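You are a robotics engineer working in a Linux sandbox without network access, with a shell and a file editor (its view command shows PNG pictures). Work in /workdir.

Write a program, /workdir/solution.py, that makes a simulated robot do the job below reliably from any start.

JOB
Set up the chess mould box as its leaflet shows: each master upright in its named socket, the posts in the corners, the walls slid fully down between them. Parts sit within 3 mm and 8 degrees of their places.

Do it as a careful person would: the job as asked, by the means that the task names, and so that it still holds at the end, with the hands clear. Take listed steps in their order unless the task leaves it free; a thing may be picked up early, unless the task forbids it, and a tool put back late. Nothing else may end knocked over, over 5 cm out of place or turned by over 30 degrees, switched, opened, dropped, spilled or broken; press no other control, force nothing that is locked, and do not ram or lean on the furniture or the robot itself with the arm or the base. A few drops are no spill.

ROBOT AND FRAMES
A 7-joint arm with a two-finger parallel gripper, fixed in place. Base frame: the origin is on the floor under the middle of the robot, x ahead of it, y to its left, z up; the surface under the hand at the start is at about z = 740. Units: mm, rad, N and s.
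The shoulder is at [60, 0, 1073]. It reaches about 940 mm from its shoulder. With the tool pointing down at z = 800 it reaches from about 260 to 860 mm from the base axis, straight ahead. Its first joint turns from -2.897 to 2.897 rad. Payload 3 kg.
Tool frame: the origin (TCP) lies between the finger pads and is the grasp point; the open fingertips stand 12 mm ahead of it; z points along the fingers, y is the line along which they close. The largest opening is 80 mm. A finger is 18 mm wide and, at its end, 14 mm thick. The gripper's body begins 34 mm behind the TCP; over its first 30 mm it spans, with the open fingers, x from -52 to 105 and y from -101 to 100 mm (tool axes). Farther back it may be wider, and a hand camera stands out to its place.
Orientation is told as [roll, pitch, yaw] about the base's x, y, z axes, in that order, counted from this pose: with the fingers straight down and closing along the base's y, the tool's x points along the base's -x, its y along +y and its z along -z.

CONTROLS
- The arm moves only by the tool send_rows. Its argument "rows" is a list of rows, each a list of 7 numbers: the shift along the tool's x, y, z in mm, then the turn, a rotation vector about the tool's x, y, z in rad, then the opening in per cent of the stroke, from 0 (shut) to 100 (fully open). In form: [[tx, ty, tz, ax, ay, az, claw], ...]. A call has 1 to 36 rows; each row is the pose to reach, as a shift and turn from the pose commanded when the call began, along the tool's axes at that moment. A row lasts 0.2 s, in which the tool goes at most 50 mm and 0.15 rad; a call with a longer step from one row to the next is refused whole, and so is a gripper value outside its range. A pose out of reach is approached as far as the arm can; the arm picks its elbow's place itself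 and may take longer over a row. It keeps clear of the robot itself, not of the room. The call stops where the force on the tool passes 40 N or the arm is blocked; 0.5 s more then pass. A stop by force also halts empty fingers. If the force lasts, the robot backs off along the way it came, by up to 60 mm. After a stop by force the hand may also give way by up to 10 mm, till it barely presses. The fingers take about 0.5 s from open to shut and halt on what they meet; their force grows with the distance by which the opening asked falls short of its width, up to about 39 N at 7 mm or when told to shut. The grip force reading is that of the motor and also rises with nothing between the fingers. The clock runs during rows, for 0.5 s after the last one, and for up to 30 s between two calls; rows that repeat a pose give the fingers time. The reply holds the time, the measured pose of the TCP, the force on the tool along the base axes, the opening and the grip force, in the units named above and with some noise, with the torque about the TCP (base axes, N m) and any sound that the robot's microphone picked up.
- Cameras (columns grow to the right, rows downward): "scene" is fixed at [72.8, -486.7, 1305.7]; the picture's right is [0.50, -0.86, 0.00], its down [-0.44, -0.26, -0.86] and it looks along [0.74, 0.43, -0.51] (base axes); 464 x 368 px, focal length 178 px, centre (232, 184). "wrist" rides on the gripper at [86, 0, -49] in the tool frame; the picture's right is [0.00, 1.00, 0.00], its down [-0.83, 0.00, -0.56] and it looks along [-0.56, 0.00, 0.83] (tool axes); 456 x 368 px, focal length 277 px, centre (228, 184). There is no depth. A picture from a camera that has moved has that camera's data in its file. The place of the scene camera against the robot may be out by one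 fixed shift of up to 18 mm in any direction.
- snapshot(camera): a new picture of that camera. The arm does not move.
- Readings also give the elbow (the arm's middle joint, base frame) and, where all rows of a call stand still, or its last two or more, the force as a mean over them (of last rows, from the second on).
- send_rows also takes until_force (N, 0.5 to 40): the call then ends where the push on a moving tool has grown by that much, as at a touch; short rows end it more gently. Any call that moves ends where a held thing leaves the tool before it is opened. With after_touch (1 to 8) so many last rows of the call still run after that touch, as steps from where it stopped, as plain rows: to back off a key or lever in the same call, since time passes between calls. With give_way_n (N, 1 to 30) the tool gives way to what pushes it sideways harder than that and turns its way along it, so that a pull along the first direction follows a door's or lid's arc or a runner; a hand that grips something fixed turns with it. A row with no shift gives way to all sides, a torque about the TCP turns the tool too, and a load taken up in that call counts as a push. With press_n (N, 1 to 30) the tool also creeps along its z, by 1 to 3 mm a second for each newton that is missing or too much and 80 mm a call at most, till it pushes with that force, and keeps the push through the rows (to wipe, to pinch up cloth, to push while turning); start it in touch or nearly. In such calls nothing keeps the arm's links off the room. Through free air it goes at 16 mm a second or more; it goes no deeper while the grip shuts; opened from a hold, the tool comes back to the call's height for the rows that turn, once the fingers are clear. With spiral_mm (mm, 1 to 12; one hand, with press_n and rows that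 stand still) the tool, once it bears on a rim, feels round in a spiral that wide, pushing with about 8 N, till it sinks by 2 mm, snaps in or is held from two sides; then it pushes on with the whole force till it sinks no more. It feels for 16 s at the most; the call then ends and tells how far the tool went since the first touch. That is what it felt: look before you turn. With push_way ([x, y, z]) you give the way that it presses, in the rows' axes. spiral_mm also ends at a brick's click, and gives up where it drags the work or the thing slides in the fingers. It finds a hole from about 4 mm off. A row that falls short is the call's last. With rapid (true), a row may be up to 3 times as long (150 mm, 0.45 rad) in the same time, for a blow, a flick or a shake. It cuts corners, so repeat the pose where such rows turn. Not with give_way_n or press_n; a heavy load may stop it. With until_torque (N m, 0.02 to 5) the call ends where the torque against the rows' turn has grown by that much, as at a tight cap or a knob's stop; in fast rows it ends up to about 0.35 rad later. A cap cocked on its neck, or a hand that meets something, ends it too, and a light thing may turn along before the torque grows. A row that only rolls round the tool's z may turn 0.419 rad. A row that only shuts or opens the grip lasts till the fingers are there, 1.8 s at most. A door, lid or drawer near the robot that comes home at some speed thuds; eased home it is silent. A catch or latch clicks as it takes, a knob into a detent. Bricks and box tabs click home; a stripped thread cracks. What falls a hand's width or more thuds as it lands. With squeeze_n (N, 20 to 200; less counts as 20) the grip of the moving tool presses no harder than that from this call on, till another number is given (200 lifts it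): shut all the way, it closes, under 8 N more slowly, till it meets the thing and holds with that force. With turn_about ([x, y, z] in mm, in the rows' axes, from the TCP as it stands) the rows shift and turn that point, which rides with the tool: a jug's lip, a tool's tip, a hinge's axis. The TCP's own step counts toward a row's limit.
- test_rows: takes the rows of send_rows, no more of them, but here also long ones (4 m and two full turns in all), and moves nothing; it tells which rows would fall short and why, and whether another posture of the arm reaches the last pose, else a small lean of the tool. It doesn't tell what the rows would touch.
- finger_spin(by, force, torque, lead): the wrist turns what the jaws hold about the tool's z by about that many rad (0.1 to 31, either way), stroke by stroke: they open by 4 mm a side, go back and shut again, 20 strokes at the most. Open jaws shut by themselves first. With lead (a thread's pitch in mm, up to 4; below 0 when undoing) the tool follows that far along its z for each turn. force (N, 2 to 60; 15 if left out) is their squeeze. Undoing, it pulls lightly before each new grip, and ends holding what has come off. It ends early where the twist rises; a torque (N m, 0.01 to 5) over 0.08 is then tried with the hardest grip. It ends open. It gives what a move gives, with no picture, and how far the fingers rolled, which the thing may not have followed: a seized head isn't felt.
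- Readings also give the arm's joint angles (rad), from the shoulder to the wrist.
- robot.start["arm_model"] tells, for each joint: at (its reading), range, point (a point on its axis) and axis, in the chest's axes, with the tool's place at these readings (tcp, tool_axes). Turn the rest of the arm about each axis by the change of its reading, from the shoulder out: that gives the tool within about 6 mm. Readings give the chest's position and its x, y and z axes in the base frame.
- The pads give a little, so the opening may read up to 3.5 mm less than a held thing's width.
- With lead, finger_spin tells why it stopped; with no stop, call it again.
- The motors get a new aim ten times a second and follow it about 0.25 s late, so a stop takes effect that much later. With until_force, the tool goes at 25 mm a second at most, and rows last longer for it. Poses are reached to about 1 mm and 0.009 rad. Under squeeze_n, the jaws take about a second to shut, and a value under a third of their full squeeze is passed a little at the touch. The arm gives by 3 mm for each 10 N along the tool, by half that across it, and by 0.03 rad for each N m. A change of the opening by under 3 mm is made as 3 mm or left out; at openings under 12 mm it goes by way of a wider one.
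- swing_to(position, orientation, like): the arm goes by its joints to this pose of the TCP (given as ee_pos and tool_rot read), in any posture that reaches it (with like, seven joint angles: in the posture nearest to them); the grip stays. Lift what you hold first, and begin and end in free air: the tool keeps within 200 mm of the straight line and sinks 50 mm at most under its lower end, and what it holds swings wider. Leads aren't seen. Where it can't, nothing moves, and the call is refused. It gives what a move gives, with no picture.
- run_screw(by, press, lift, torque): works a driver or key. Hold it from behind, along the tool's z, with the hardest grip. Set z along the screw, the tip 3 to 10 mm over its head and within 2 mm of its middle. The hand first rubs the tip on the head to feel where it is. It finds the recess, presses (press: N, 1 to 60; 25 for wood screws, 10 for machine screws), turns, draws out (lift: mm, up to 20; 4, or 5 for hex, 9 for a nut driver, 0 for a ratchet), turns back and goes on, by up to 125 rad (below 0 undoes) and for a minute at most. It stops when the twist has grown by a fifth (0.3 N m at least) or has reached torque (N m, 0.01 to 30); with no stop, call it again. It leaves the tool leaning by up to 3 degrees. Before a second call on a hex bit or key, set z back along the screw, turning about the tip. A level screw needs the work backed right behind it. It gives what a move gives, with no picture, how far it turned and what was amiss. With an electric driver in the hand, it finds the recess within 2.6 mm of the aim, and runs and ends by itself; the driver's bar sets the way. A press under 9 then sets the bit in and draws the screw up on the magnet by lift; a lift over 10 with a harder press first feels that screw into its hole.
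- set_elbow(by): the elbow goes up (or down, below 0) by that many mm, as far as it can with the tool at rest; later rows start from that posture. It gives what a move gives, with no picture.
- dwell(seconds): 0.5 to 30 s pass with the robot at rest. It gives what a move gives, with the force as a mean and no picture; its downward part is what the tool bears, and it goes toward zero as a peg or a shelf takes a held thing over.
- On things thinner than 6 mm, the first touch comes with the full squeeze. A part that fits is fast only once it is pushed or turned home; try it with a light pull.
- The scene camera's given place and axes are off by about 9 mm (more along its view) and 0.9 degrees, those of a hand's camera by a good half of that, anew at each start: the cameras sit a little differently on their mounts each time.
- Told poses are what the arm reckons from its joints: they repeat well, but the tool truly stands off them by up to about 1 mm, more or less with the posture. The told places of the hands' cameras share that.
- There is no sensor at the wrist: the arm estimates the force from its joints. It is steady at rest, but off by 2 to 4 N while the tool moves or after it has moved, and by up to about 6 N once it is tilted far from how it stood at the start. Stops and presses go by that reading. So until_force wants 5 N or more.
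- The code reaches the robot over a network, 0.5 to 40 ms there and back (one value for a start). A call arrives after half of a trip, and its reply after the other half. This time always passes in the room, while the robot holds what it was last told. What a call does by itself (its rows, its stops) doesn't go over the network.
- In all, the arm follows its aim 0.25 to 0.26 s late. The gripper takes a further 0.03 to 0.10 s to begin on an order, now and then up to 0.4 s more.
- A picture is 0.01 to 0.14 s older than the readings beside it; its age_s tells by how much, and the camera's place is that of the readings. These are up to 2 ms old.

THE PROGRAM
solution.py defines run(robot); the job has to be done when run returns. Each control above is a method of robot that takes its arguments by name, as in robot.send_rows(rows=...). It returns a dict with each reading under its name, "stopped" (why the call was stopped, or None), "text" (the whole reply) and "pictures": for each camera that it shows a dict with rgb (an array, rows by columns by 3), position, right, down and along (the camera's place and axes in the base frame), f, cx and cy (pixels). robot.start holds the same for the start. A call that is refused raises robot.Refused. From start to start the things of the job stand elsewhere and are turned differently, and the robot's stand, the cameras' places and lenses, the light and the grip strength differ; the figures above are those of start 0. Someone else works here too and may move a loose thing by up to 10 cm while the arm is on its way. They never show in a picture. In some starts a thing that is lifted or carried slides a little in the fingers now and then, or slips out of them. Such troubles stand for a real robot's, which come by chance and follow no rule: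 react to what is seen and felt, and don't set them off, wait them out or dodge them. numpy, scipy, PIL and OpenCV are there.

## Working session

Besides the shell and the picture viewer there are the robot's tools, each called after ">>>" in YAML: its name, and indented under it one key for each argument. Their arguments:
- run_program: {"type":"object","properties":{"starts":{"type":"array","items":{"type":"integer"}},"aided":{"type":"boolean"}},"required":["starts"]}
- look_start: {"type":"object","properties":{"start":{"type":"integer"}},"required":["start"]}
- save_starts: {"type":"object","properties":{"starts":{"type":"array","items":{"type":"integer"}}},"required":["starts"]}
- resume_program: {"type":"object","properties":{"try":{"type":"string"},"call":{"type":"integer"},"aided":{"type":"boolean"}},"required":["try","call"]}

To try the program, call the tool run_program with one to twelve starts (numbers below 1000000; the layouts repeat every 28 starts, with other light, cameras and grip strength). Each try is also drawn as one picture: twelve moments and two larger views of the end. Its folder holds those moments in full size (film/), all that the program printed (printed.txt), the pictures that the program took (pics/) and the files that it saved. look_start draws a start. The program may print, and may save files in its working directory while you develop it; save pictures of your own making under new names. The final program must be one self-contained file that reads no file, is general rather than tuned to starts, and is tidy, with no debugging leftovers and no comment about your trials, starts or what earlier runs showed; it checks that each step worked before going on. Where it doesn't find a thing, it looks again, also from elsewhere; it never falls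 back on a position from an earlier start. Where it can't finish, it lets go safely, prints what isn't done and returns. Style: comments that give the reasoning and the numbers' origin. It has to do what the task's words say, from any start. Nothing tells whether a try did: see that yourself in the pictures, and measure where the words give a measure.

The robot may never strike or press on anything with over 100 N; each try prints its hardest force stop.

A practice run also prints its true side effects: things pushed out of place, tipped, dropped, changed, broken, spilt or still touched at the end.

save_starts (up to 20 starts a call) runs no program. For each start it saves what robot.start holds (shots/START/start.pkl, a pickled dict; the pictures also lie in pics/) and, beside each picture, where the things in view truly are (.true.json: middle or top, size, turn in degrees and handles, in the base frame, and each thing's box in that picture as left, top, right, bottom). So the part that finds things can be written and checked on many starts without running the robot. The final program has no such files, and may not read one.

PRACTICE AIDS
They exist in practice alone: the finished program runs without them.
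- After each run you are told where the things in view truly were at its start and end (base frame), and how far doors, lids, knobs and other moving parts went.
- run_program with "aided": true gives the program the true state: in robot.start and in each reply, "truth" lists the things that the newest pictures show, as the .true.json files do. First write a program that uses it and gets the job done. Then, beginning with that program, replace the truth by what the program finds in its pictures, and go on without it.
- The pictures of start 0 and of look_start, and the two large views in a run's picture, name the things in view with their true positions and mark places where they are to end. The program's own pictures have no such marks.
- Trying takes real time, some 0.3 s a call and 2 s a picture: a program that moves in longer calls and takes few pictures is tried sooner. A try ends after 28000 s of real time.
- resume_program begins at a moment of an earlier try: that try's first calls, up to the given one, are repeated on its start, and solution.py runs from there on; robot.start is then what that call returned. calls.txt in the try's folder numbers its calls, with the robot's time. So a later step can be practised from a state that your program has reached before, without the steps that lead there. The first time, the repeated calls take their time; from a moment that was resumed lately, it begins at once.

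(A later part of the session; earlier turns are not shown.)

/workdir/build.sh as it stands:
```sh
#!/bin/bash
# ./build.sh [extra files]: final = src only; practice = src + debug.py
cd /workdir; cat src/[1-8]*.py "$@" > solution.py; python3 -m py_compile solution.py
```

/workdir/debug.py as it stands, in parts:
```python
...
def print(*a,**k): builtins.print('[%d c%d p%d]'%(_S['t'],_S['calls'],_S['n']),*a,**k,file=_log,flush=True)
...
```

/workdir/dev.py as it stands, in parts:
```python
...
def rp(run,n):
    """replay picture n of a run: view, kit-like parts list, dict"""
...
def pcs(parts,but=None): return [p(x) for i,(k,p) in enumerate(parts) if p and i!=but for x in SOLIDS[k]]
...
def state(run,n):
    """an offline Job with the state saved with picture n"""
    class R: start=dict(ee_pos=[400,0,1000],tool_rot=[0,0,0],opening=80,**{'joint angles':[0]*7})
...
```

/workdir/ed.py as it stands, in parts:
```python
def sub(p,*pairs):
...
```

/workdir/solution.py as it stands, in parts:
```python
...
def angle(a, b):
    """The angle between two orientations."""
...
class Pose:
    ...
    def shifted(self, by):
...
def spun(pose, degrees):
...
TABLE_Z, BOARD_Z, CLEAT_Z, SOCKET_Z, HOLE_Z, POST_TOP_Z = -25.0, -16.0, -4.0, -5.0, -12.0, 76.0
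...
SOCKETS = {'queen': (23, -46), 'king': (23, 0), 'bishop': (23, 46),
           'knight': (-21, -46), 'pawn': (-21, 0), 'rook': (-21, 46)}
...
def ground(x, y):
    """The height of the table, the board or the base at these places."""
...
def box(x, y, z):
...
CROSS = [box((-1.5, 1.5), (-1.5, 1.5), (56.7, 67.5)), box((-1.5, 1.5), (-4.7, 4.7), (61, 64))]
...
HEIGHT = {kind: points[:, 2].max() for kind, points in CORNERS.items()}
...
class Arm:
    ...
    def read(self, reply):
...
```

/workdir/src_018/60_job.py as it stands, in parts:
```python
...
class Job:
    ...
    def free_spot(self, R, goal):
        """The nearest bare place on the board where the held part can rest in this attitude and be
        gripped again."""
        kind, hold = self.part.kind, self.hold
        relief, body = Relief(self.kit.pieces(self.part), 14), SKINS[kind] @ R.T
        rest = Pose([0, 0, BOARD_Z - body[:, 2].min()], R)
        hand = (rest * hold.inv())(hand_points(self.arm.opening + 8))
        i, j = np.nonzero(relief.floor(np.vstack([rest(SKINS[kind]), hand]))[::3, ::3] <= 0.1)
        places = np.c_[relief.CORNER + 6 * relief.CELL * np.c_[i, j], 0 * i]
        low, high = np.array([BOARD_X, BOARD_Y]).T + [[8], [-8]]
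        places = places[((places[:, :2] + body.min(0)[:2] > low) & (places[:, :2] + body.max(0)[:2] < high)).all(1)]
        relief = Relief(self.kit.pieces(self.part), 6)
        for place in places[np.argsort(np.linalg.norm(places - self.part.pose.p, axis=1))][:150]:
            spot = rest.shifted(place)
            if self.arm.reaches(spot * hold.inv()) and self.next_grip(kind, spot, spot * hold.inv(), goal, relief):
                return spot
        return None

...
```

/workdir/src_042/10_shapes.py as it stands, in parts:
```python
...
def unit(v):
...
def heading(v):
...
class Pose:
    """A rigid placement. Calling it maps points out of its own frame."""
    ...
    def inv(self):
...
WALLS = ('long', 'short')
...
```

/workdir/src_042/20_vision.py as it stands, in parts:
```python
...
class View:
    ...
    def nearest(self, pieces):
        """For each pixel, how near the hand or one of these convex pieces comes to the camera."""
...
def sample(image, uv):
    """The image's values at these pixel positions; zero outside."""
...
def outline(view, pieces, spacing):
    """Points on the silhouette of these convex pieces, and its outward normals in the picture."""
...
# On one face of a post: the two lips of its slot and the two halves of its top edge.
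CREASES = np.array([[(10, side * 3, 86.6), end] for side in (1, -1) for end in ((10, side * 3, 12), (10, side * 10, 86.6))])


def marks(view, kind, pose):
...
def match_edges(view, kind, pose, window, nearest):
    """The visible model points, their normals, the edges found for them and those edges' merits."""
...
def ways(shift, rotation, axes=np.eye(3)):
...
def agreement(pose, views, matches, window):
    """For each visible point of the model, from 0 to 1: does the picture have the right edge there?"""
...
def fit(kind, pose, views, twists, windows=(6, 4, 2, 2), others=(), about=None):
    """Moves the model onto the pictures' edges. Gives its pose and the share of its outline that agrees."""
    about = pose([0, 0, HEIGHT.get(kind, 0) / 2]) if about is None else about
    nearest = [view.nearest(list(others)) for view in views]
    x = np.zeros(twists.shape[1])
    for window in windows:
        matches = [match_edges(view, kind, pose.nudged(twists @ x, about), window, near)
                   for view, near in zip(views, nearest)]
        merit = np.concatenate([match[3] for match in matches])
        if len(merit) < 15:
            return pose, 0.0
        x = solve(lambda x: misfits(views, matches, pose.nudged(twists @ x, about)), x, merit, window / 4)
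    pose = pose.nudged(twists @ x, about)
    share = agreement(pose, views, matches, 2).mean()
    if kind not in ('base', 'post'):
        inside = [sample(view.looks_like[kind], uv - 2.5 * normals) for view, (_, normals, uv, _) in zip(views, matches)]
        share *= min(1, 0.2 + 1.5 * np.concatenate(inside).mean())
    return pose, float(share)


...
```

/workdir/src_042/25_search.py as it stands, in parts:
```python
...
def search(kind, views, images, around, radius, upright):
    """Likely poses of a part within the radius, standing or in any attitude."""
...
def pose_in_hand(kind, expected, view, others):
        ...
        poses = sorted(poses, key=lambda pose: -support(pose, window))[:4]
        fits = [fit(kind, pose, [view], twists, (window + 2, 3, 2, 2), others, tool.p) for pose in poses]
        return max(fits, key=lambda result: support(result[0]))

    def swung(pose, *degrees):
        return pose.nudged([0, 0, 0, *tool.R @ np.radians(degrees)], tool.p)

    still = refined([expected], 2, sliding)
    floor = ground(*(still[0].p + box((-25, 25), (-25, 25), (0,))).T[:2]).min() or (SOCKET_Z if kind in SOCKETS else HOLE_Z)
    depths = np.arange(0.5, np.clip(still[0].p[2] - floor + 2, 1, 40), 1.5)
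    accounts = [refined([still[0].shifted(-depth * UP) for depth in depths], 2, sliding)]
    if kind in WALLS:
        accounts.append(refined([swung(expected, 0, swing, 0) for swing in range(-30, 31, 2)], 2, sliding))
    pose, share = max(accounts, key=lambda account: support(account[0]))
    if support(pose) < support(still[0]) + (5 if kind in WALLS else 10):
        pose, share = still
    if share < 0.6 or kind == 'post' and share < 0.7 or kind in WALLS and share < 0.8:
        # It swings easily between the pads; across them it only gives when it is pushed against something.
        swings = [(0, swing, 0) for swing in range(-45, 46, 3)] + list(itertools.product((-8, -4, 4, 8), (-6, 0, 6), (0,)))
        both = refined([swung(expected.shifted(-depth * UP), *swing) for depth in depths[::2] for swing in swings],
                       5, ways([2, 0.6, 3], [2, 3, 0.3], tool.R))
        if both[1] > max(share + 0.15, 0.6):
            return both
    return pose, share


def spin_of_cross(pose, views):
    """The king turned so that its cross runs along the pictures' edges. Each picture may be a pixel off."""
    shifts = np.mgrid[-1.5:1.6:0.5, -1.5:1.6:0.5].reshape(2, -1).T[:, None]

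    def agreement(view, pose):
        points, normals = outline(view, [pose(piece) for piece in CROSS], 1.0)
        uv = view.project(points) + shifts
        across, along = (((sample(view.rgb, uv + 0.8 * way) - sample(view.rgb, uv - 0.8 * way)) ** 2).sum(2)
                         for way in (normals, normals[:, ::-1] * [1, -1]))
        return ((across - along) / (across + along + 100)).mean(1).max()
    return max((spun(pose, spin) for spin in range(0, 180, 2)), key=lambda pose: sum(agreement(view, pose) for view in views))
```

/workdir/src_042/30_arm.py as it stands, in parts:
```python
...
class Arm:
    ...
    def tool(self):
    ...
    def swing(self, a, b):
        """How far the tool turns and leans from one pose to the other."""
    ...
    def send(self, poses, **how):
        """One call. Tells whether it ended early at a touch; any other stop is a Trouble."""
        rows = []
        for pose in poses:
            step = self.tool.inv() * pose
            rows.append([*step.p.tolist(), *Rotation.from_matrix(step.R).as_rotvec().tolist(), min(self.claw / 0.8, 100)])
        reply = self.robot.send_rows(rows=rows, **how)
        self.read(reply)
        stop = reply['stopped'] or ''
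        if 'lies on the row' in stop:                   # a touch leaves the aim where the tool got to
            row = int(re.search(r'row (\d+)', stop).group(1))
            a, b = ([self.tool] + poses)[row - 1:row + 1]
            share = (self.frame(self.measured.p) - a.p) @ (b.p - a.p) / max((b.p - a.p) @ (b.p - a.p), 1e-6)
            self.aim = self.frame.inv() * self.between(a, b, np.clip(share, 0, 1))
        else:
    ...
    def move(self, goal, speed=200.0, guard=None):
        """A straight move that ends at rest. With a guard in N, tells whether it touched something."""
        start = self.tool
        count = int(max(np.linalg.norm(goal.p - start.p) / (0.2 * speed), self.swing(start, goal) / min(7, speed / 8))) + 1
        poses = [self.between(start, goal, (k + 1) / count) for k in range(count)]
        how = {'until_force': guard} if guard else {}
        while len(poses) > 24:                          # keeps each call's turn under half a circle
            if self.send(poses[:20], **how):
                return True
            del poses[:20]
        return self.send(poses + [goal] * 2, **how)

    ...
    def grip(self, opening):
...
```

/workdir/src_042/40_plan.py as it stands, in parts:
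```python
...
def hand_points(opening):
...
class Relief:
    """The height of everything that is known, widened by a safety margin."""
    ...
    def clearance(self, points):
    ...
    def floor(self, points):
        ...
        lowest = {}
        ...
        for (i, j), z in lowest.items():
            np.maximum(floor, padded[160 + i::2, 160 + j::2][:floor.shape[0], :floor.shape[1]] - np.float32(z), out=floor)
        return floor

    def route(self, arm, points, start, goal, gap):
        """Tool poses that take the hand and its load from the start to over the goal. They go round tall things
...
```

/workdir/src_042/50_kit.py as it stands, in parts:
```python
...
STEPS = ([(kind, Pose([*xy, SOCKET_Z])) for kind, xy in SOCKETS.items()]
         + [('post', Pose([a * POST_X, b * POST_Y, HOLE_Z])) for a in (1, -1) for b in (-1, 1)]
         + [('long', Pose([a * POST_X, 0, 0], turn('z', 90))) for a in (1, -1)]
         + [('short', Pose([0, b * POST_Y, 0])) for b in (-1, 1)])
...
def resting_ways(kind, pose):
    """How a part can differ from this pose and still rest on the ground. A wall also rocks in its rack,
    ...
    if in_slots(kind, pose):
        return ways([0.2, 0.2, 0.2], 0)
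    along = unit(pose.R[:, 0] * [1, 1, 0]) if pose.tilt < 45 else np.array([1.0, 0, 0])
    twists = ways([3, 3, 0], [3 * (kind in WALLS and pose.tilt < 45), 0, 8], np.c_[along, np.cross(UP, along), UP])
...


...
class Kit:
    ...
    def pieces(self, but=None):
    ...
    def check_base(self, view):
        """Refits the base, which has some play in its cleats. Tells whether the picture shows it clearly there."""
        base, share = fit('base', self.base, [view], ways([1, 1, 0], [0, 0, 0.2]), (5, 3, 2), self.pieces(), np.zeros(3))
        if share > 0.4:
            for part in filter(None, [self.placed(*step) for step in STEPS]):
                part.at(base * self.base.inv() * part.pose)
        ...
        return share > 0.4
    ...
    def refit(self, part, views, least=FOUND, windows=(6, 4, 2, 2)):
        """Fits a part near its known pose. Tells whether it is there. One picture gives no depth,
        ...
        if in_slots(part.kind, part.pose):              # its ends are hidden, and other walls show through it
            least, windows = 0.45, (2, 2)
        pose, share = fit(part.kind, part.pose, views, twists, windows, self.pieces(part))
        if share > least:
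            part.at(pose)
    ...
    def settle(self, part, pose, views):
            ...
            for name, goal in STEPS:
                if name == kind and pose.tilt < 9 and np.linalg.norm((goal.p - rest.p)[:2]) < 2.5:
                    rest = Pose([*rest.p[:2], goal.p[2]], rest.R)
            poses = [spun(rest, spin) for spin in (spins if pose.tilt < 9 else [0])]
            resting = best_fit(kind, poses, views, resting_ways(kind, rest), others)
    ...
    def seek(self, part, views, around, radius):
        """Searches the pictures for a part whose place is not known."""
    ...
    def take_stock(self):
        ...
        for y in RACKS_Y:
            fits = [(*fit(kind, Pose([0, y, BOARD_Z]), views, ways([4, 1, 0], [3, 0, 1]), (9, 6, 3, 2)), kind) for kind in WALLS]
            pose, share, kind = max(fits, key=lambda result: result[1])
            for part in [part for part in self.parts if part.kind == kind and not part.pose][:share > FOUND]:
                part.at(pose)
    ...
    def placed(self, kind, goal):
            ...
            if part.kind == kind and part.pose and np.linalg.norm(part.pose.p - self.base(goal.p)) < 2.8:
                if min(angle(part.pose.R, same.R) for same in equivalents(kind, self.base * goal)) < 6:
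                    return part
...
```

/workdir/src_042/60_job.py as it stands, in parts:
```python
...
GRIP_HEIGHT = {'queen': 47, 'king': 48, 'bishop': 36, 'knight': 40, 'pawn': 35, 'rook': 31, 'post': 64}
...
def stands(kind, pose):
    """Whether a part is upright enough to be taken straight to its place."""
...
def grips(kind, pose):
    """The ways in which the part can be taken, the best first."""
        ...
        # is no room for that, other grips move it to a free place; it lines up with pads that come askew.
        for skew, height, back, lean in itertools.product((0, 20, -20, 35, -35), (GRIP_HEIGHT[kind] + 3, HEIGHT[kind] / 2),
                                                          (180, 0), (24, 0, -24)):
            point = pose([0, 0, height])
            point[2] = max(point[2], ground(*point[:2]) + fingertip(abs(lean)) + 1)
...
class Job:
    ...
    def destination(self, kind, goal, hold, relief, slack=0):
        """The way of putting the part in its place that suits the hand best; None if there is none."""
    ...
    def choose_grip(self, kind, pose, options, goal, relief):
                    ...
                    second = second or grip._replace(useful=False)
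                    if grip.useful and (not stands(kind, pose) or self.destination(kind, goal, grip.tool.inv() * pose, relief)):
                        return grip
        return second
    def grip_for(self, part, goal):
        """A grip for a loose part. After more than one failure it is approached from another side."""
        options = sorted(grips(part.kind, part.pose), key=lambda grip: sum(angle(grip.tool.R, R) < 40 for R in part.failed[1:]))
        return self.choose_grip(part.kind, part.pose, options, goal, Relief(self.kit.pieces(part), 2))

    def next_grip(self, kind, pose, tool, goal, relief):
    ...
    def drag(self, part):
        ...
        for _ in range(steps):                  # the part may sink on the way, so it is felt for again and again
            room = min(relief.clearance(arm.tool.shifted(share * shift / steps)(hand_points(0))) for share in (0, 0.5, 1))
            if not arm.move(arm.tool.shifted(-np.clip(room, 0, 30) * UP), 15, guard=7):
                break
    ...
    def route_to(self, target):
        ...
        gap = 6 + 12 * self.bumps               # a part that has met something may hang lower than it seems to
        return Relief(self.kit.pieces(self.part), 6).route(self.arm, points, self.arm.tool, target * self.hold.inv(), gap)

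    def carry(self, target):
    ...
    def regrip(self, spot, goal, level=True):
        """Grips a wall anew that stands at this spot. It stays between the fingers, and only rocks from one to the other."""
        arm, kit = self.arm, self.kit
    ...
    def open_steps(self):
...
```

View /workdir/v/a.png

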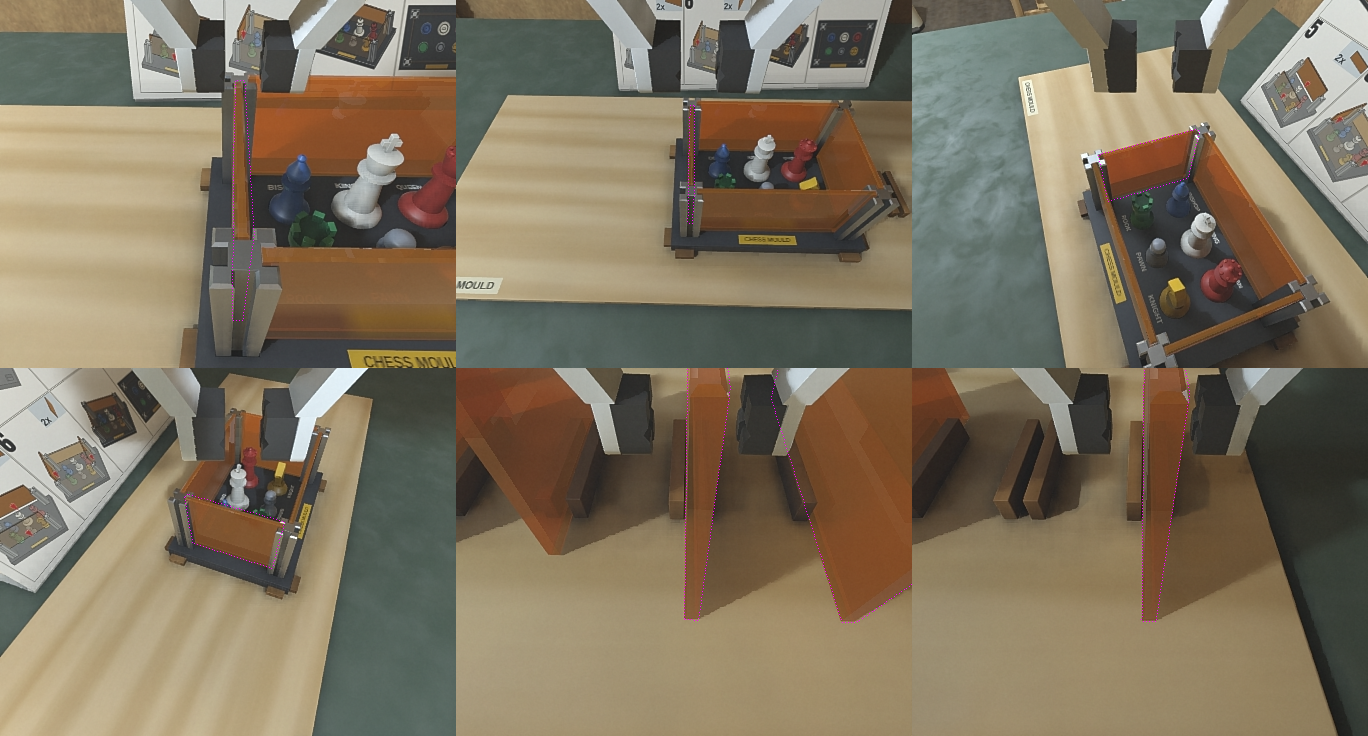

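```bash
cd /workdir && cat > t21.py <<'E'
from dev import *
for run,n in [('042_start131',123),('042_start131',129),('042_start131',135),('042_start131',164),('042_start131',169)]:
    v,parts,d=rp(run,n)
    c=[(i,p) for i,(k,p) in enumerate(parts) if k=='long' and p]
    i,p=min(c,key=lambda ip:np.linalg.norm(ip[1].p-v.tool.p))
    o=pcs(parts,i)
    print(n,p.p,heading(p.R[:,0]),p.tilt,'tool',v.tool.p, abs(unit(v.camera.p-p.p)@p.R[:,1]))
    for W in [(6,4,2,2),(4,2,2),(9,6,4,2,2)]:
        q,s=fit('long',p,[v],resting_ways('long',p),W,o)
        m=match_edges(v,'long',q,2,v.nearest(o))
        print('   ',W,q.p-p.p,round(q.tilt,1),round(s,2),len(m[3]),agreement(q,[v],[m],2).mean().round(2), sample(v.looks_like['long'],m[2]-2.5*m[1]).mean().round(2))
for run,ns in [('042_start125',[209]),('042_start125',[211,212,213]),('042_start125',[228])]:
    vs=[rp(run,n)[0] for n in ns]; v,parts,d=rp(run,ns[0]); p=Pose(*d['base'])*STEPS[13][1]
    i=[i for i,(k,q) in enumerate(parts) if k=='short' and (q is None or q.p[1]>0)][0]
    o=pcs(parts,i)
    for tw,W in [(ways([.2,.2,.2],0),(2,2)),(ways([.2,.8,.2],0),(4,2,2)),(ways([.2,1,.2],0),(6,4,2,2))]:
        q,s=fit('short',p,vs,tw,W,o); print(ns,W,q.p-p.p,round(s,2))
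E
python3 t21.py
```

```text
123 [   0.65 -270.35  -16.  ] 0.0006254196753317813 0.22355210893293845 tool [ -28.89 -270.53   33.8 ] 0.01874500521499365
    (6, 4, 2, 2) [ 0.07  6.04 -0.  ] 0.0 0.53 171 0.53 0.58
    (4, 2, 2) [ 0.35  1.21 -0.  ] 0.1 0.64 171 0.71 0.78
    (9, 6, 4, 2, 2) [ 0.15  5.18 -0.  ] 0.1 0.54 172 0.54 0.59
129 [   0.92 -270.42  -16.  ] 179.97500759592847 0.22079674965761303 tool [ -27.98 -270.67   33.56] 0.019957385511811393
    (6, 4, 2, 2) [-0.05  5.55 -0.  ] 0.0 0.53 173 0.53 0.58
    (4, 2, 2) [-0.06  5.78 -0.  ] 0.0 0.53 173 0.53 0.57
    (9, 6, 4, 2, 2) [ 0.    4.62 -0.  ] 0.1 0.52 173 0.52 0.59
135 [   0.62 -269.63  -16.  ] -179.9370348042404 0.06951243702374188 tool [ -28.96 -269.02   33.84] 0.029129250604185322
    (6, 4, 2, 2) [ 0.28 -0.49 -0.  ] 0.0 0.9 172 0.9 0.63
    (4, 2, 2) [ 0.27 -0.49 -0.  ] 0.0 0.9 172 0.9 0.63
    (9, 6, 4, 2, 2) [ 0.27 -0.49 -0.  ] 0.0 0.9 172 0.9 0.63
164 [   0.74 -325.49  -16.  ] -0.03760967195073875 0.2232693316197133 tool [ -28.38 -325.23   34.23] 0.021453506370844606
    (6, 4, 2, 2) [ 0.1   5.05 -0.  ] 0.1 0.52 173 0.53 0.62
    (4, 2, 2) [ 0.26  0.16 -0.  ] 0.0 0.79 172 0.8 0.66
    (9, 6, 4, 2, 2) [-0.    5.86 -0.  ] 0.1 0.55 174 0.55 0.64
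169 [   0.77 -325.51  -16.  ] 179.99351373006834 0.23793824759747953 tool [ -28.82 -325.12   33.97] 0.020694588134869414
    (6, 4, 2, 2) [ 0.14  0.52 -0.  ] 0.1 0.87 172 0.86 0.83
    (4, 2, 2) [ 0.14  0.52 -0.  ] 0.1 0.86 172 0.86 0.83
    (9, 6, 4, 2, 2) [ 0.14  0.52 -0.  ] 0.1 0.87 172 0.86 0.83
[209] (2, 2) [-0.02  0.01 -0.09] 0.38
[209] (4, 2, 2) [-0.04  1.13 -0.25] 0.87
[209] (6, 4, 2, 2) [-0.04  1.13 -0.25] 0.87
[211, 212, 213] (2, 2) [-0.09  0.97 -0.49] 0.87
[211, 212, 213] (4, 2, 2) [-0.06  1.2  -0.63] 0.9
[211, 212, 213] (6, 4, 2, 2) [-0.06  1.2  -0.63] 0.9
[228] (2, 2) [-0.05  0.01 -0.11] 0.38
[228] (4, 2, 2) [-0.04  1.07 -0.15] 0.92
[228] (6, 4, 2, 2) [-0.04  1.08 -0.15] 0.92
```

```bash
cd /workdir && grep -h "   cross" runs/0{28,32,37,42}_start*/log.txt | python3 -c "
import sys,re
import numpy as np
A=[]
for l in sys.stdin:
    m=re.search(r'cross \[(.*?)\] y(\S+) t\S+\s+\(true-est \[.*?\] y(\S+) ',l)
    if not m: continue
    p=[float(x) for x in m.group(1).split()]; y=float(m.group(2)); e=(float(m.group(3))+90)%180-90
    A.append((p[2]>-8,(y+90)%180-90,e))
A=np.array(A)
print('home err',A[A[:,0]==0][:,2])
B=A[A[:,0]==1]; print('placed est,true',[(int(a),int(a+b)) for _,a,b in B])
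"
```

```text
home err [ 0. -1. -2.  2.  4. -7.  0.  0. -1. -1.  3. -1. -1. -2.  0. -1. -2. -3.
 -1.  0. -4. -1.  0. -1.  1. -2.  2.  4.  1.  0.  1. -1. -3. -4. -2.  3.
  1.  0.]
placed est,true [(0, 0), (-4, -1), (-2, -2), (2, 4), (3, 2), (-6, -6), (2, 0), (4, 3), (4, 4), (0, 0), (-4, -1), (0, -1), (4, 3), (-2, -1), (2, 0), (-2, -3), (-2, 2), (-2, -2), (-4, -3), (0, -4), (-2, -3), (-2, 2), (-6, -5), (0, 0), (0, 0), (0, 0), (-2, 0), (2, 0), (-4, -2), (6, 2), (-1, -1), (6, 5), (-4, -2), (0, 0), (0, 0), (2, 1), (2, 0), (-6, -4), (2, -1), (-3, -4), (-4, -1), (6, 2), (-8, -4), (8, 5), (2, 1), (2, 1), (0, 0)]
```

```bash
cd /workdir && cat > e.py <<'E'
from ed import *
sub('src/50_kit.py',
"""        return ways([0.2, 0.2, 0.2], 0)
""","""        return ways([0.2, 0.8, 0.2], 0, pose.R)
""",
"""            least, windows = 0.45, (2, 2)
        pose, share = fit(part.kind, part.pose, views, twists, windows, self.pieces(part))
""","""            least, windows = 0.45, (4, 2, 2)
        # A wide search may latch on to a neighbour's edge, so a narrow one is made as well.
        pose, share = max((fit(part.kind, part.pose, views, twists, w, self.pieces(part)) for w in (windows, (2, 2))),
                          key=lambda result: result[1])
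""",
"""                if name == kind and pose.tilt < 9 and np.linalg.norm((goal.p - rest.p)[:2]) < 2.5:
                    rest = Pose([*rest.p[:2], goal.p[2]], rest.R)
""","""                along, across, _ = abs((self.base * goal).inv()(rest.p))
                if name == kind and pose.tilt < 9 and np.hypot(along, across) < 2.5:
                    rest = Pose([*rest.p[:2], goal.p[2]], rest.R)
                if name == kind and pose.tilt < 9 and kind in WALLS and along < 8 and across < 2.5:
                    rest = self.base * goal     # the posts hide its ends, but they also leave it no play
""",
"self.base * goal)) < 6:","self.base * goal)) < 7:")
E
python3 e.py && cat > t22.py <<'E'
from dev import *
# replay surveys of 125
for ns in ([211,212,213],[230,231,232],[236,237,238]):
    job=state('042_start125',ns[-1]); vs=[rp('042_start125',n)[0] for n in ns]
    part=[p for p in job.kit.parts if p.kind=='short' and (p.pose is None or p.pose.p[1]>0)][0]; part.pose=None
    job.kit.seek(part,vs,[0,83],170); print(part.pose.p,part.pose.tilt,len(job.open_steps()))
for n in (209,228):
    job=state('042_start125',n); part=[p for p in job.kit.parts if p.kind=='short' and p.pose.p[1]>0][0]
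    print(job.kit.refit(part,[rp('042_start125',n)[0]]),part.pose.p,len(job.open_steps()))
for n in (123,129,164):
    job=state('042_start131',n); v=rp('042_start131',n)[0]; part=min([p for p in job.kit.parts if p.kind=='long'],key=lambda p:np.linalg.norm(p.pose.p-v.tool.p))
    b=part.pose; print(job.kit.refit(part,[v],0.45),part.pose.p-b.p)
E
python3 t22.py
```

```text
[ 0.11 83.59 -0.61] 1.9090959104164224e-06 0
[ 0.34 83.48 -0.79] 1.9090959104164224e-06 0
[ 0.14 83.35 -0.85] 1.9090959104164224e-06 0
True [ 0.28 83.51 -0.25] 0
True [ 0.15 83.48 -0.15] 0
True [ 0.36  0.13 -0.  ]
True [ 0.13  0.26 -0.  ]
True [ 0.26  0.16 -0.  ]
```

```bash
cd /workdir && ./build.sh && (python3 -m pyflakes solution.py || true); awk 'length>120{print FILENAME": "FNR": "length}' src/*.py; python3 - <<'E'
import ast,re,collections
s=open('/workdir/solution.py').read(); t=ast.parse(s)
names=collections.Counter(re.findall(r'[A-Za-z_]\w*',s))
for n in ast.walk(t):
    if isinstance(n,(ast.FunctionDef,ast.ClassDef)) and names[n.name]<2: print('unused',n.name)
    if isinstance(n,ast.Name) and isinstance(n.ctx,ast.Store) and names[n.id]<2: print('unused var',n.id,n.lineno)
E
grep -n "open(\|pickle\|truth\|import " solution.py
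```

```text
src/20_vision.py: 108: 124
src/20_vision.py: 201: 121
src/25_search.py: 160: 124
src/25_search.py: 170: 123
src/25_search.py: 188: 126
src/30_arm.py: 80: 122
src/30_arm.py: 111: 123
src/40_plan.py: 92: 122
src/50_kit.py: 187: 121
src/50_kit.py: 293: 129
src/60_job.py: 92: 123
src/60_job.py: 151: 128
src/60_job.py: 157: 128
src/60_job.py: 295: 122
src/60_job.py: 336: 122
src/60_job.py: 485: 125
unused run
unused __call__
unused __mul__
10:import functools
11:import itertools
12:import re
13:import typing
15:import cv2
16:import numpy as np
17:from scipy import ndimage, sparse
18:from scipy.sparse.csgraph import dijkstra
19:from scipy.spatial.transform import Rotation
python3.13: No module named pyflakes
```

```bash
cd /workdir && cat > e.py <<'E'
from ed import *
sub('src/20_vision.py',
"""CREASES = np.array([[(10, side * 3, 86.6), end] for side in (1, -1) for end in ((10, side * 3, 12), (10, side * 10, 86.6))])
""","""CREASES = np.array([[(10, side * 3, 86.6), end]
                    for side in (1, -1) for end in ((10, side * 3, 12), (10, side * 10, 86.6))])
""",
"""        inside = [sample(view.looks_like[kind], uv - 2.5 * normals) for view, (_, normals, uv, _) in zip(views, matches)]
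""","""        inside = [sample(view.looks_like[kind], uv - 2.5 * normals)
                  for view, (_, normals, uv, _) in zip(views, matches)]
""")
sub('src/25_search.py',
"""    floor = ground(*(still[0].p + box((-25, 25), (-25, 25), (0,))).T[:2]).min() or (SOCKET_Z if kind in SOCKETS else HOLE_Z)
""","""    floor = ground(*(still[0].p + box((-25, 25), (-25, 25), (0,))).T[:2]).min()
    if floor == 0:                              # over the base, it can sink into a socket or a hole
        floor = SOCKET_Z if kind in SOCKETS else HOLE_Z
""",
"""        swings = [(0, swing, 0) for swing in range(-45, 46, 3)] + list(itertools.product((-8, -4, 4, 8), (-6, 0, 6), (0,)))
""","""        swings = [(0, swing, 0) for swing in range(-45, 46, 3)]
        swings += itertools.product((-8, -4, 4, 8), (-6, 0, 6), (0,))
""",
"""    def agreement(view, pose):
        points, normals = outline(view, [pose(piece) for piece in CROSS], 1.0)""","""    def alignment(view, pose):
        points, normals = outline(view, [pose(piece) for piece in CROSS], 1.0)""",
"""    return max((spun(pose, spin) for spin in range(0, 180, 2)), key=lambda pose: sum(agreement(view, pose) for view in views))
""","""
    return max((spun(pose, spin) for spin in range(0, 180, 2)),
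               key=lambda pose: sum(alignment(view, pose) for view in views))
""")
sub('src/30_arm.py',
"""            rows.append([*step.p.tolist(), *Rotation.from_matrix(step.R).as_rotvec().tolist(), min(self.claw / 0.8, 100)])
""","""            rotation = Rotation.from_matrix(step.R).as_rotvec()
            rows.append([*step.p.tolist(), *rotation.tolist(), min(self.claw / 0.8, 100)])
""",
"""        count = int(max(np.linalg.norm(goal.p - start.p) / (0.2 * speed), self.swing(start, goal) / min(7, speed / 8))) + 1
""","""        stride, twist = 0.2 * speed, min(7, speed / 8)  # a row lasts 0.2 s and may turn by 8.6 degrees
        count = int(max(np.linalg.norm(goal.p - start.p) / stride, self.swing(start, goal) / twist)) + 1
""")
sub('src/40_plan.py',
"""            np.maximum(floor, padded[160 + i::2, 160 + j::2][:floor.shape[0], :floor.shape[1]] - np.float32(z), out=floor)
""","""            under = padded[160 + i::2, 160 + j::2][:floor.shape[0], :floor.shape[1]]
            np.maximum(floor, under - np.float32(z), out=floor)
""")
sub('src/50_kit.py',
"""        """+'"""'+"""Refits the base, which has some play in its cleats. Tells whether the picture shows it clearly there."""+'"""'+"""
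        base, share = fit('base', self.base, [view], ways([1, 1, 0], [0, 0, 0.2]), (5, 3, 2), self.pieces(), np.zeros(3))
""","""        """+'"""'+"""Refits the base, which has some play in its cleats. Tells whether the picture shows it clearly there."""+'"""'+"""
        play = ways([1, 1, 0], [0, 0, 0.2])
        base, share = fit('base', self.base, [view], play, (5, 3, 2), self.pieces(), np.zeros(3))
""",
"""            fits = [(*fit(kind, Pose([0, y, BOARD_Z]), views, ways([4, 1, 0], [3, 0, 1]), (9, 6, 3, 2)), kind) for kind in WALLS]
""","""            fits = [(*fit(kind, Pose([0, y, BOARD_Z]), views, ways([4, 1, 0], [3, 0, 1]), (9, 6, 3, 2)), kind)
                    for kind in WALLS]
""")
sub('src/60_job.py',
"""        for skew, height, back, lean in itertools.product((0, 20, -20, 35, -35), (GRIP_HEIGHT[kind] + 3, HEIGHT[kind] / 2),
                                                          (180, 0), (24, 0, -24)):
""","""        heights = GRIP_HEIGHT[kind] + 3, HEIGHT[kind] / 2
        for skew, height, back, lean in itertools.product((0, 20, -20, 35, -35), heights, (180, 0), (24, 0, -24)):
""",
"""                    if grip.useful and (not stands(kind, pose) or self.destination(kind, goal, grip.tool.inv() * pose, relief)):
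""","""                    hold = grip.tool.inv() * pose
                    if grip.useful and (not stands(kind, pose) or self.destination(kind, goal, hold, relief)):
""",
"""        options = sorted(grips(part.kind, part.pose), key=lambda grip: sum(angle(grip.tool.R, R) < 40 for R in part.failed[1:]))
""","""        options = sorted(grips(part.kind, part.pose),
                         key=lambda grip: sum(angle(grip.tool.R, R) < 40 for R in part.failed[1:]))
""",
"""            room = min(relief.clearance(arm.tool.shifted(share * shift / steps)(hand_points(0))) for share in (0, 0.5, 1))
""","""            room = min(relief.clearance(arm.tool(hand_points(0)) + share * shift / steps) for share in (0, 0.5, 1))
""",
"""        return Relief(self.kit.pieces(self.part), 6).route(self.arm, points, self.arm.tool, target * self.hold.inv(), gap)
""","""        relief = Relief(self.kit.pieces(self.part), 6)
        return relief.route(self.arm, points, self.arm.tool, target * self.hold.inv(), gap)
""",
"""Grips a wall anew that stands at this spot. It stays between the fingers, and only rocks from one to the other.""",
"""Grips a wall anew that stands at this spot. It stays between the fingers and can only rock a little.""")
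E
python3 e.py && ./build.sh && awk 'length>120{print FILENAME": "FNR": "length}' src/*.py; python3 t22.py | head -3; python3 t3.py 042_start134 2>&1 | tail -3; wc solution.py
```

```text
[ 0.11 83.59 -0.61] 1.9090959104164224e-06 0
[ 0.34 83.48 -0.79] 1.9090959104164224e-06 0
[ 0.14 83.35 -0.85] 1.9090959104164224e-06 0
post 28 mv max 2.0 mean 1.1 q min 0.91 med 0.95 t 0.10
long 43 mv max 2.1 mean 1.3 q min 0.87 med 0.97 t 0.14
short 27 mv max 1.9 mean 1.4 q min 0.82 med 0.97 t 0.14
 1829 12629 97750 solution.py
```

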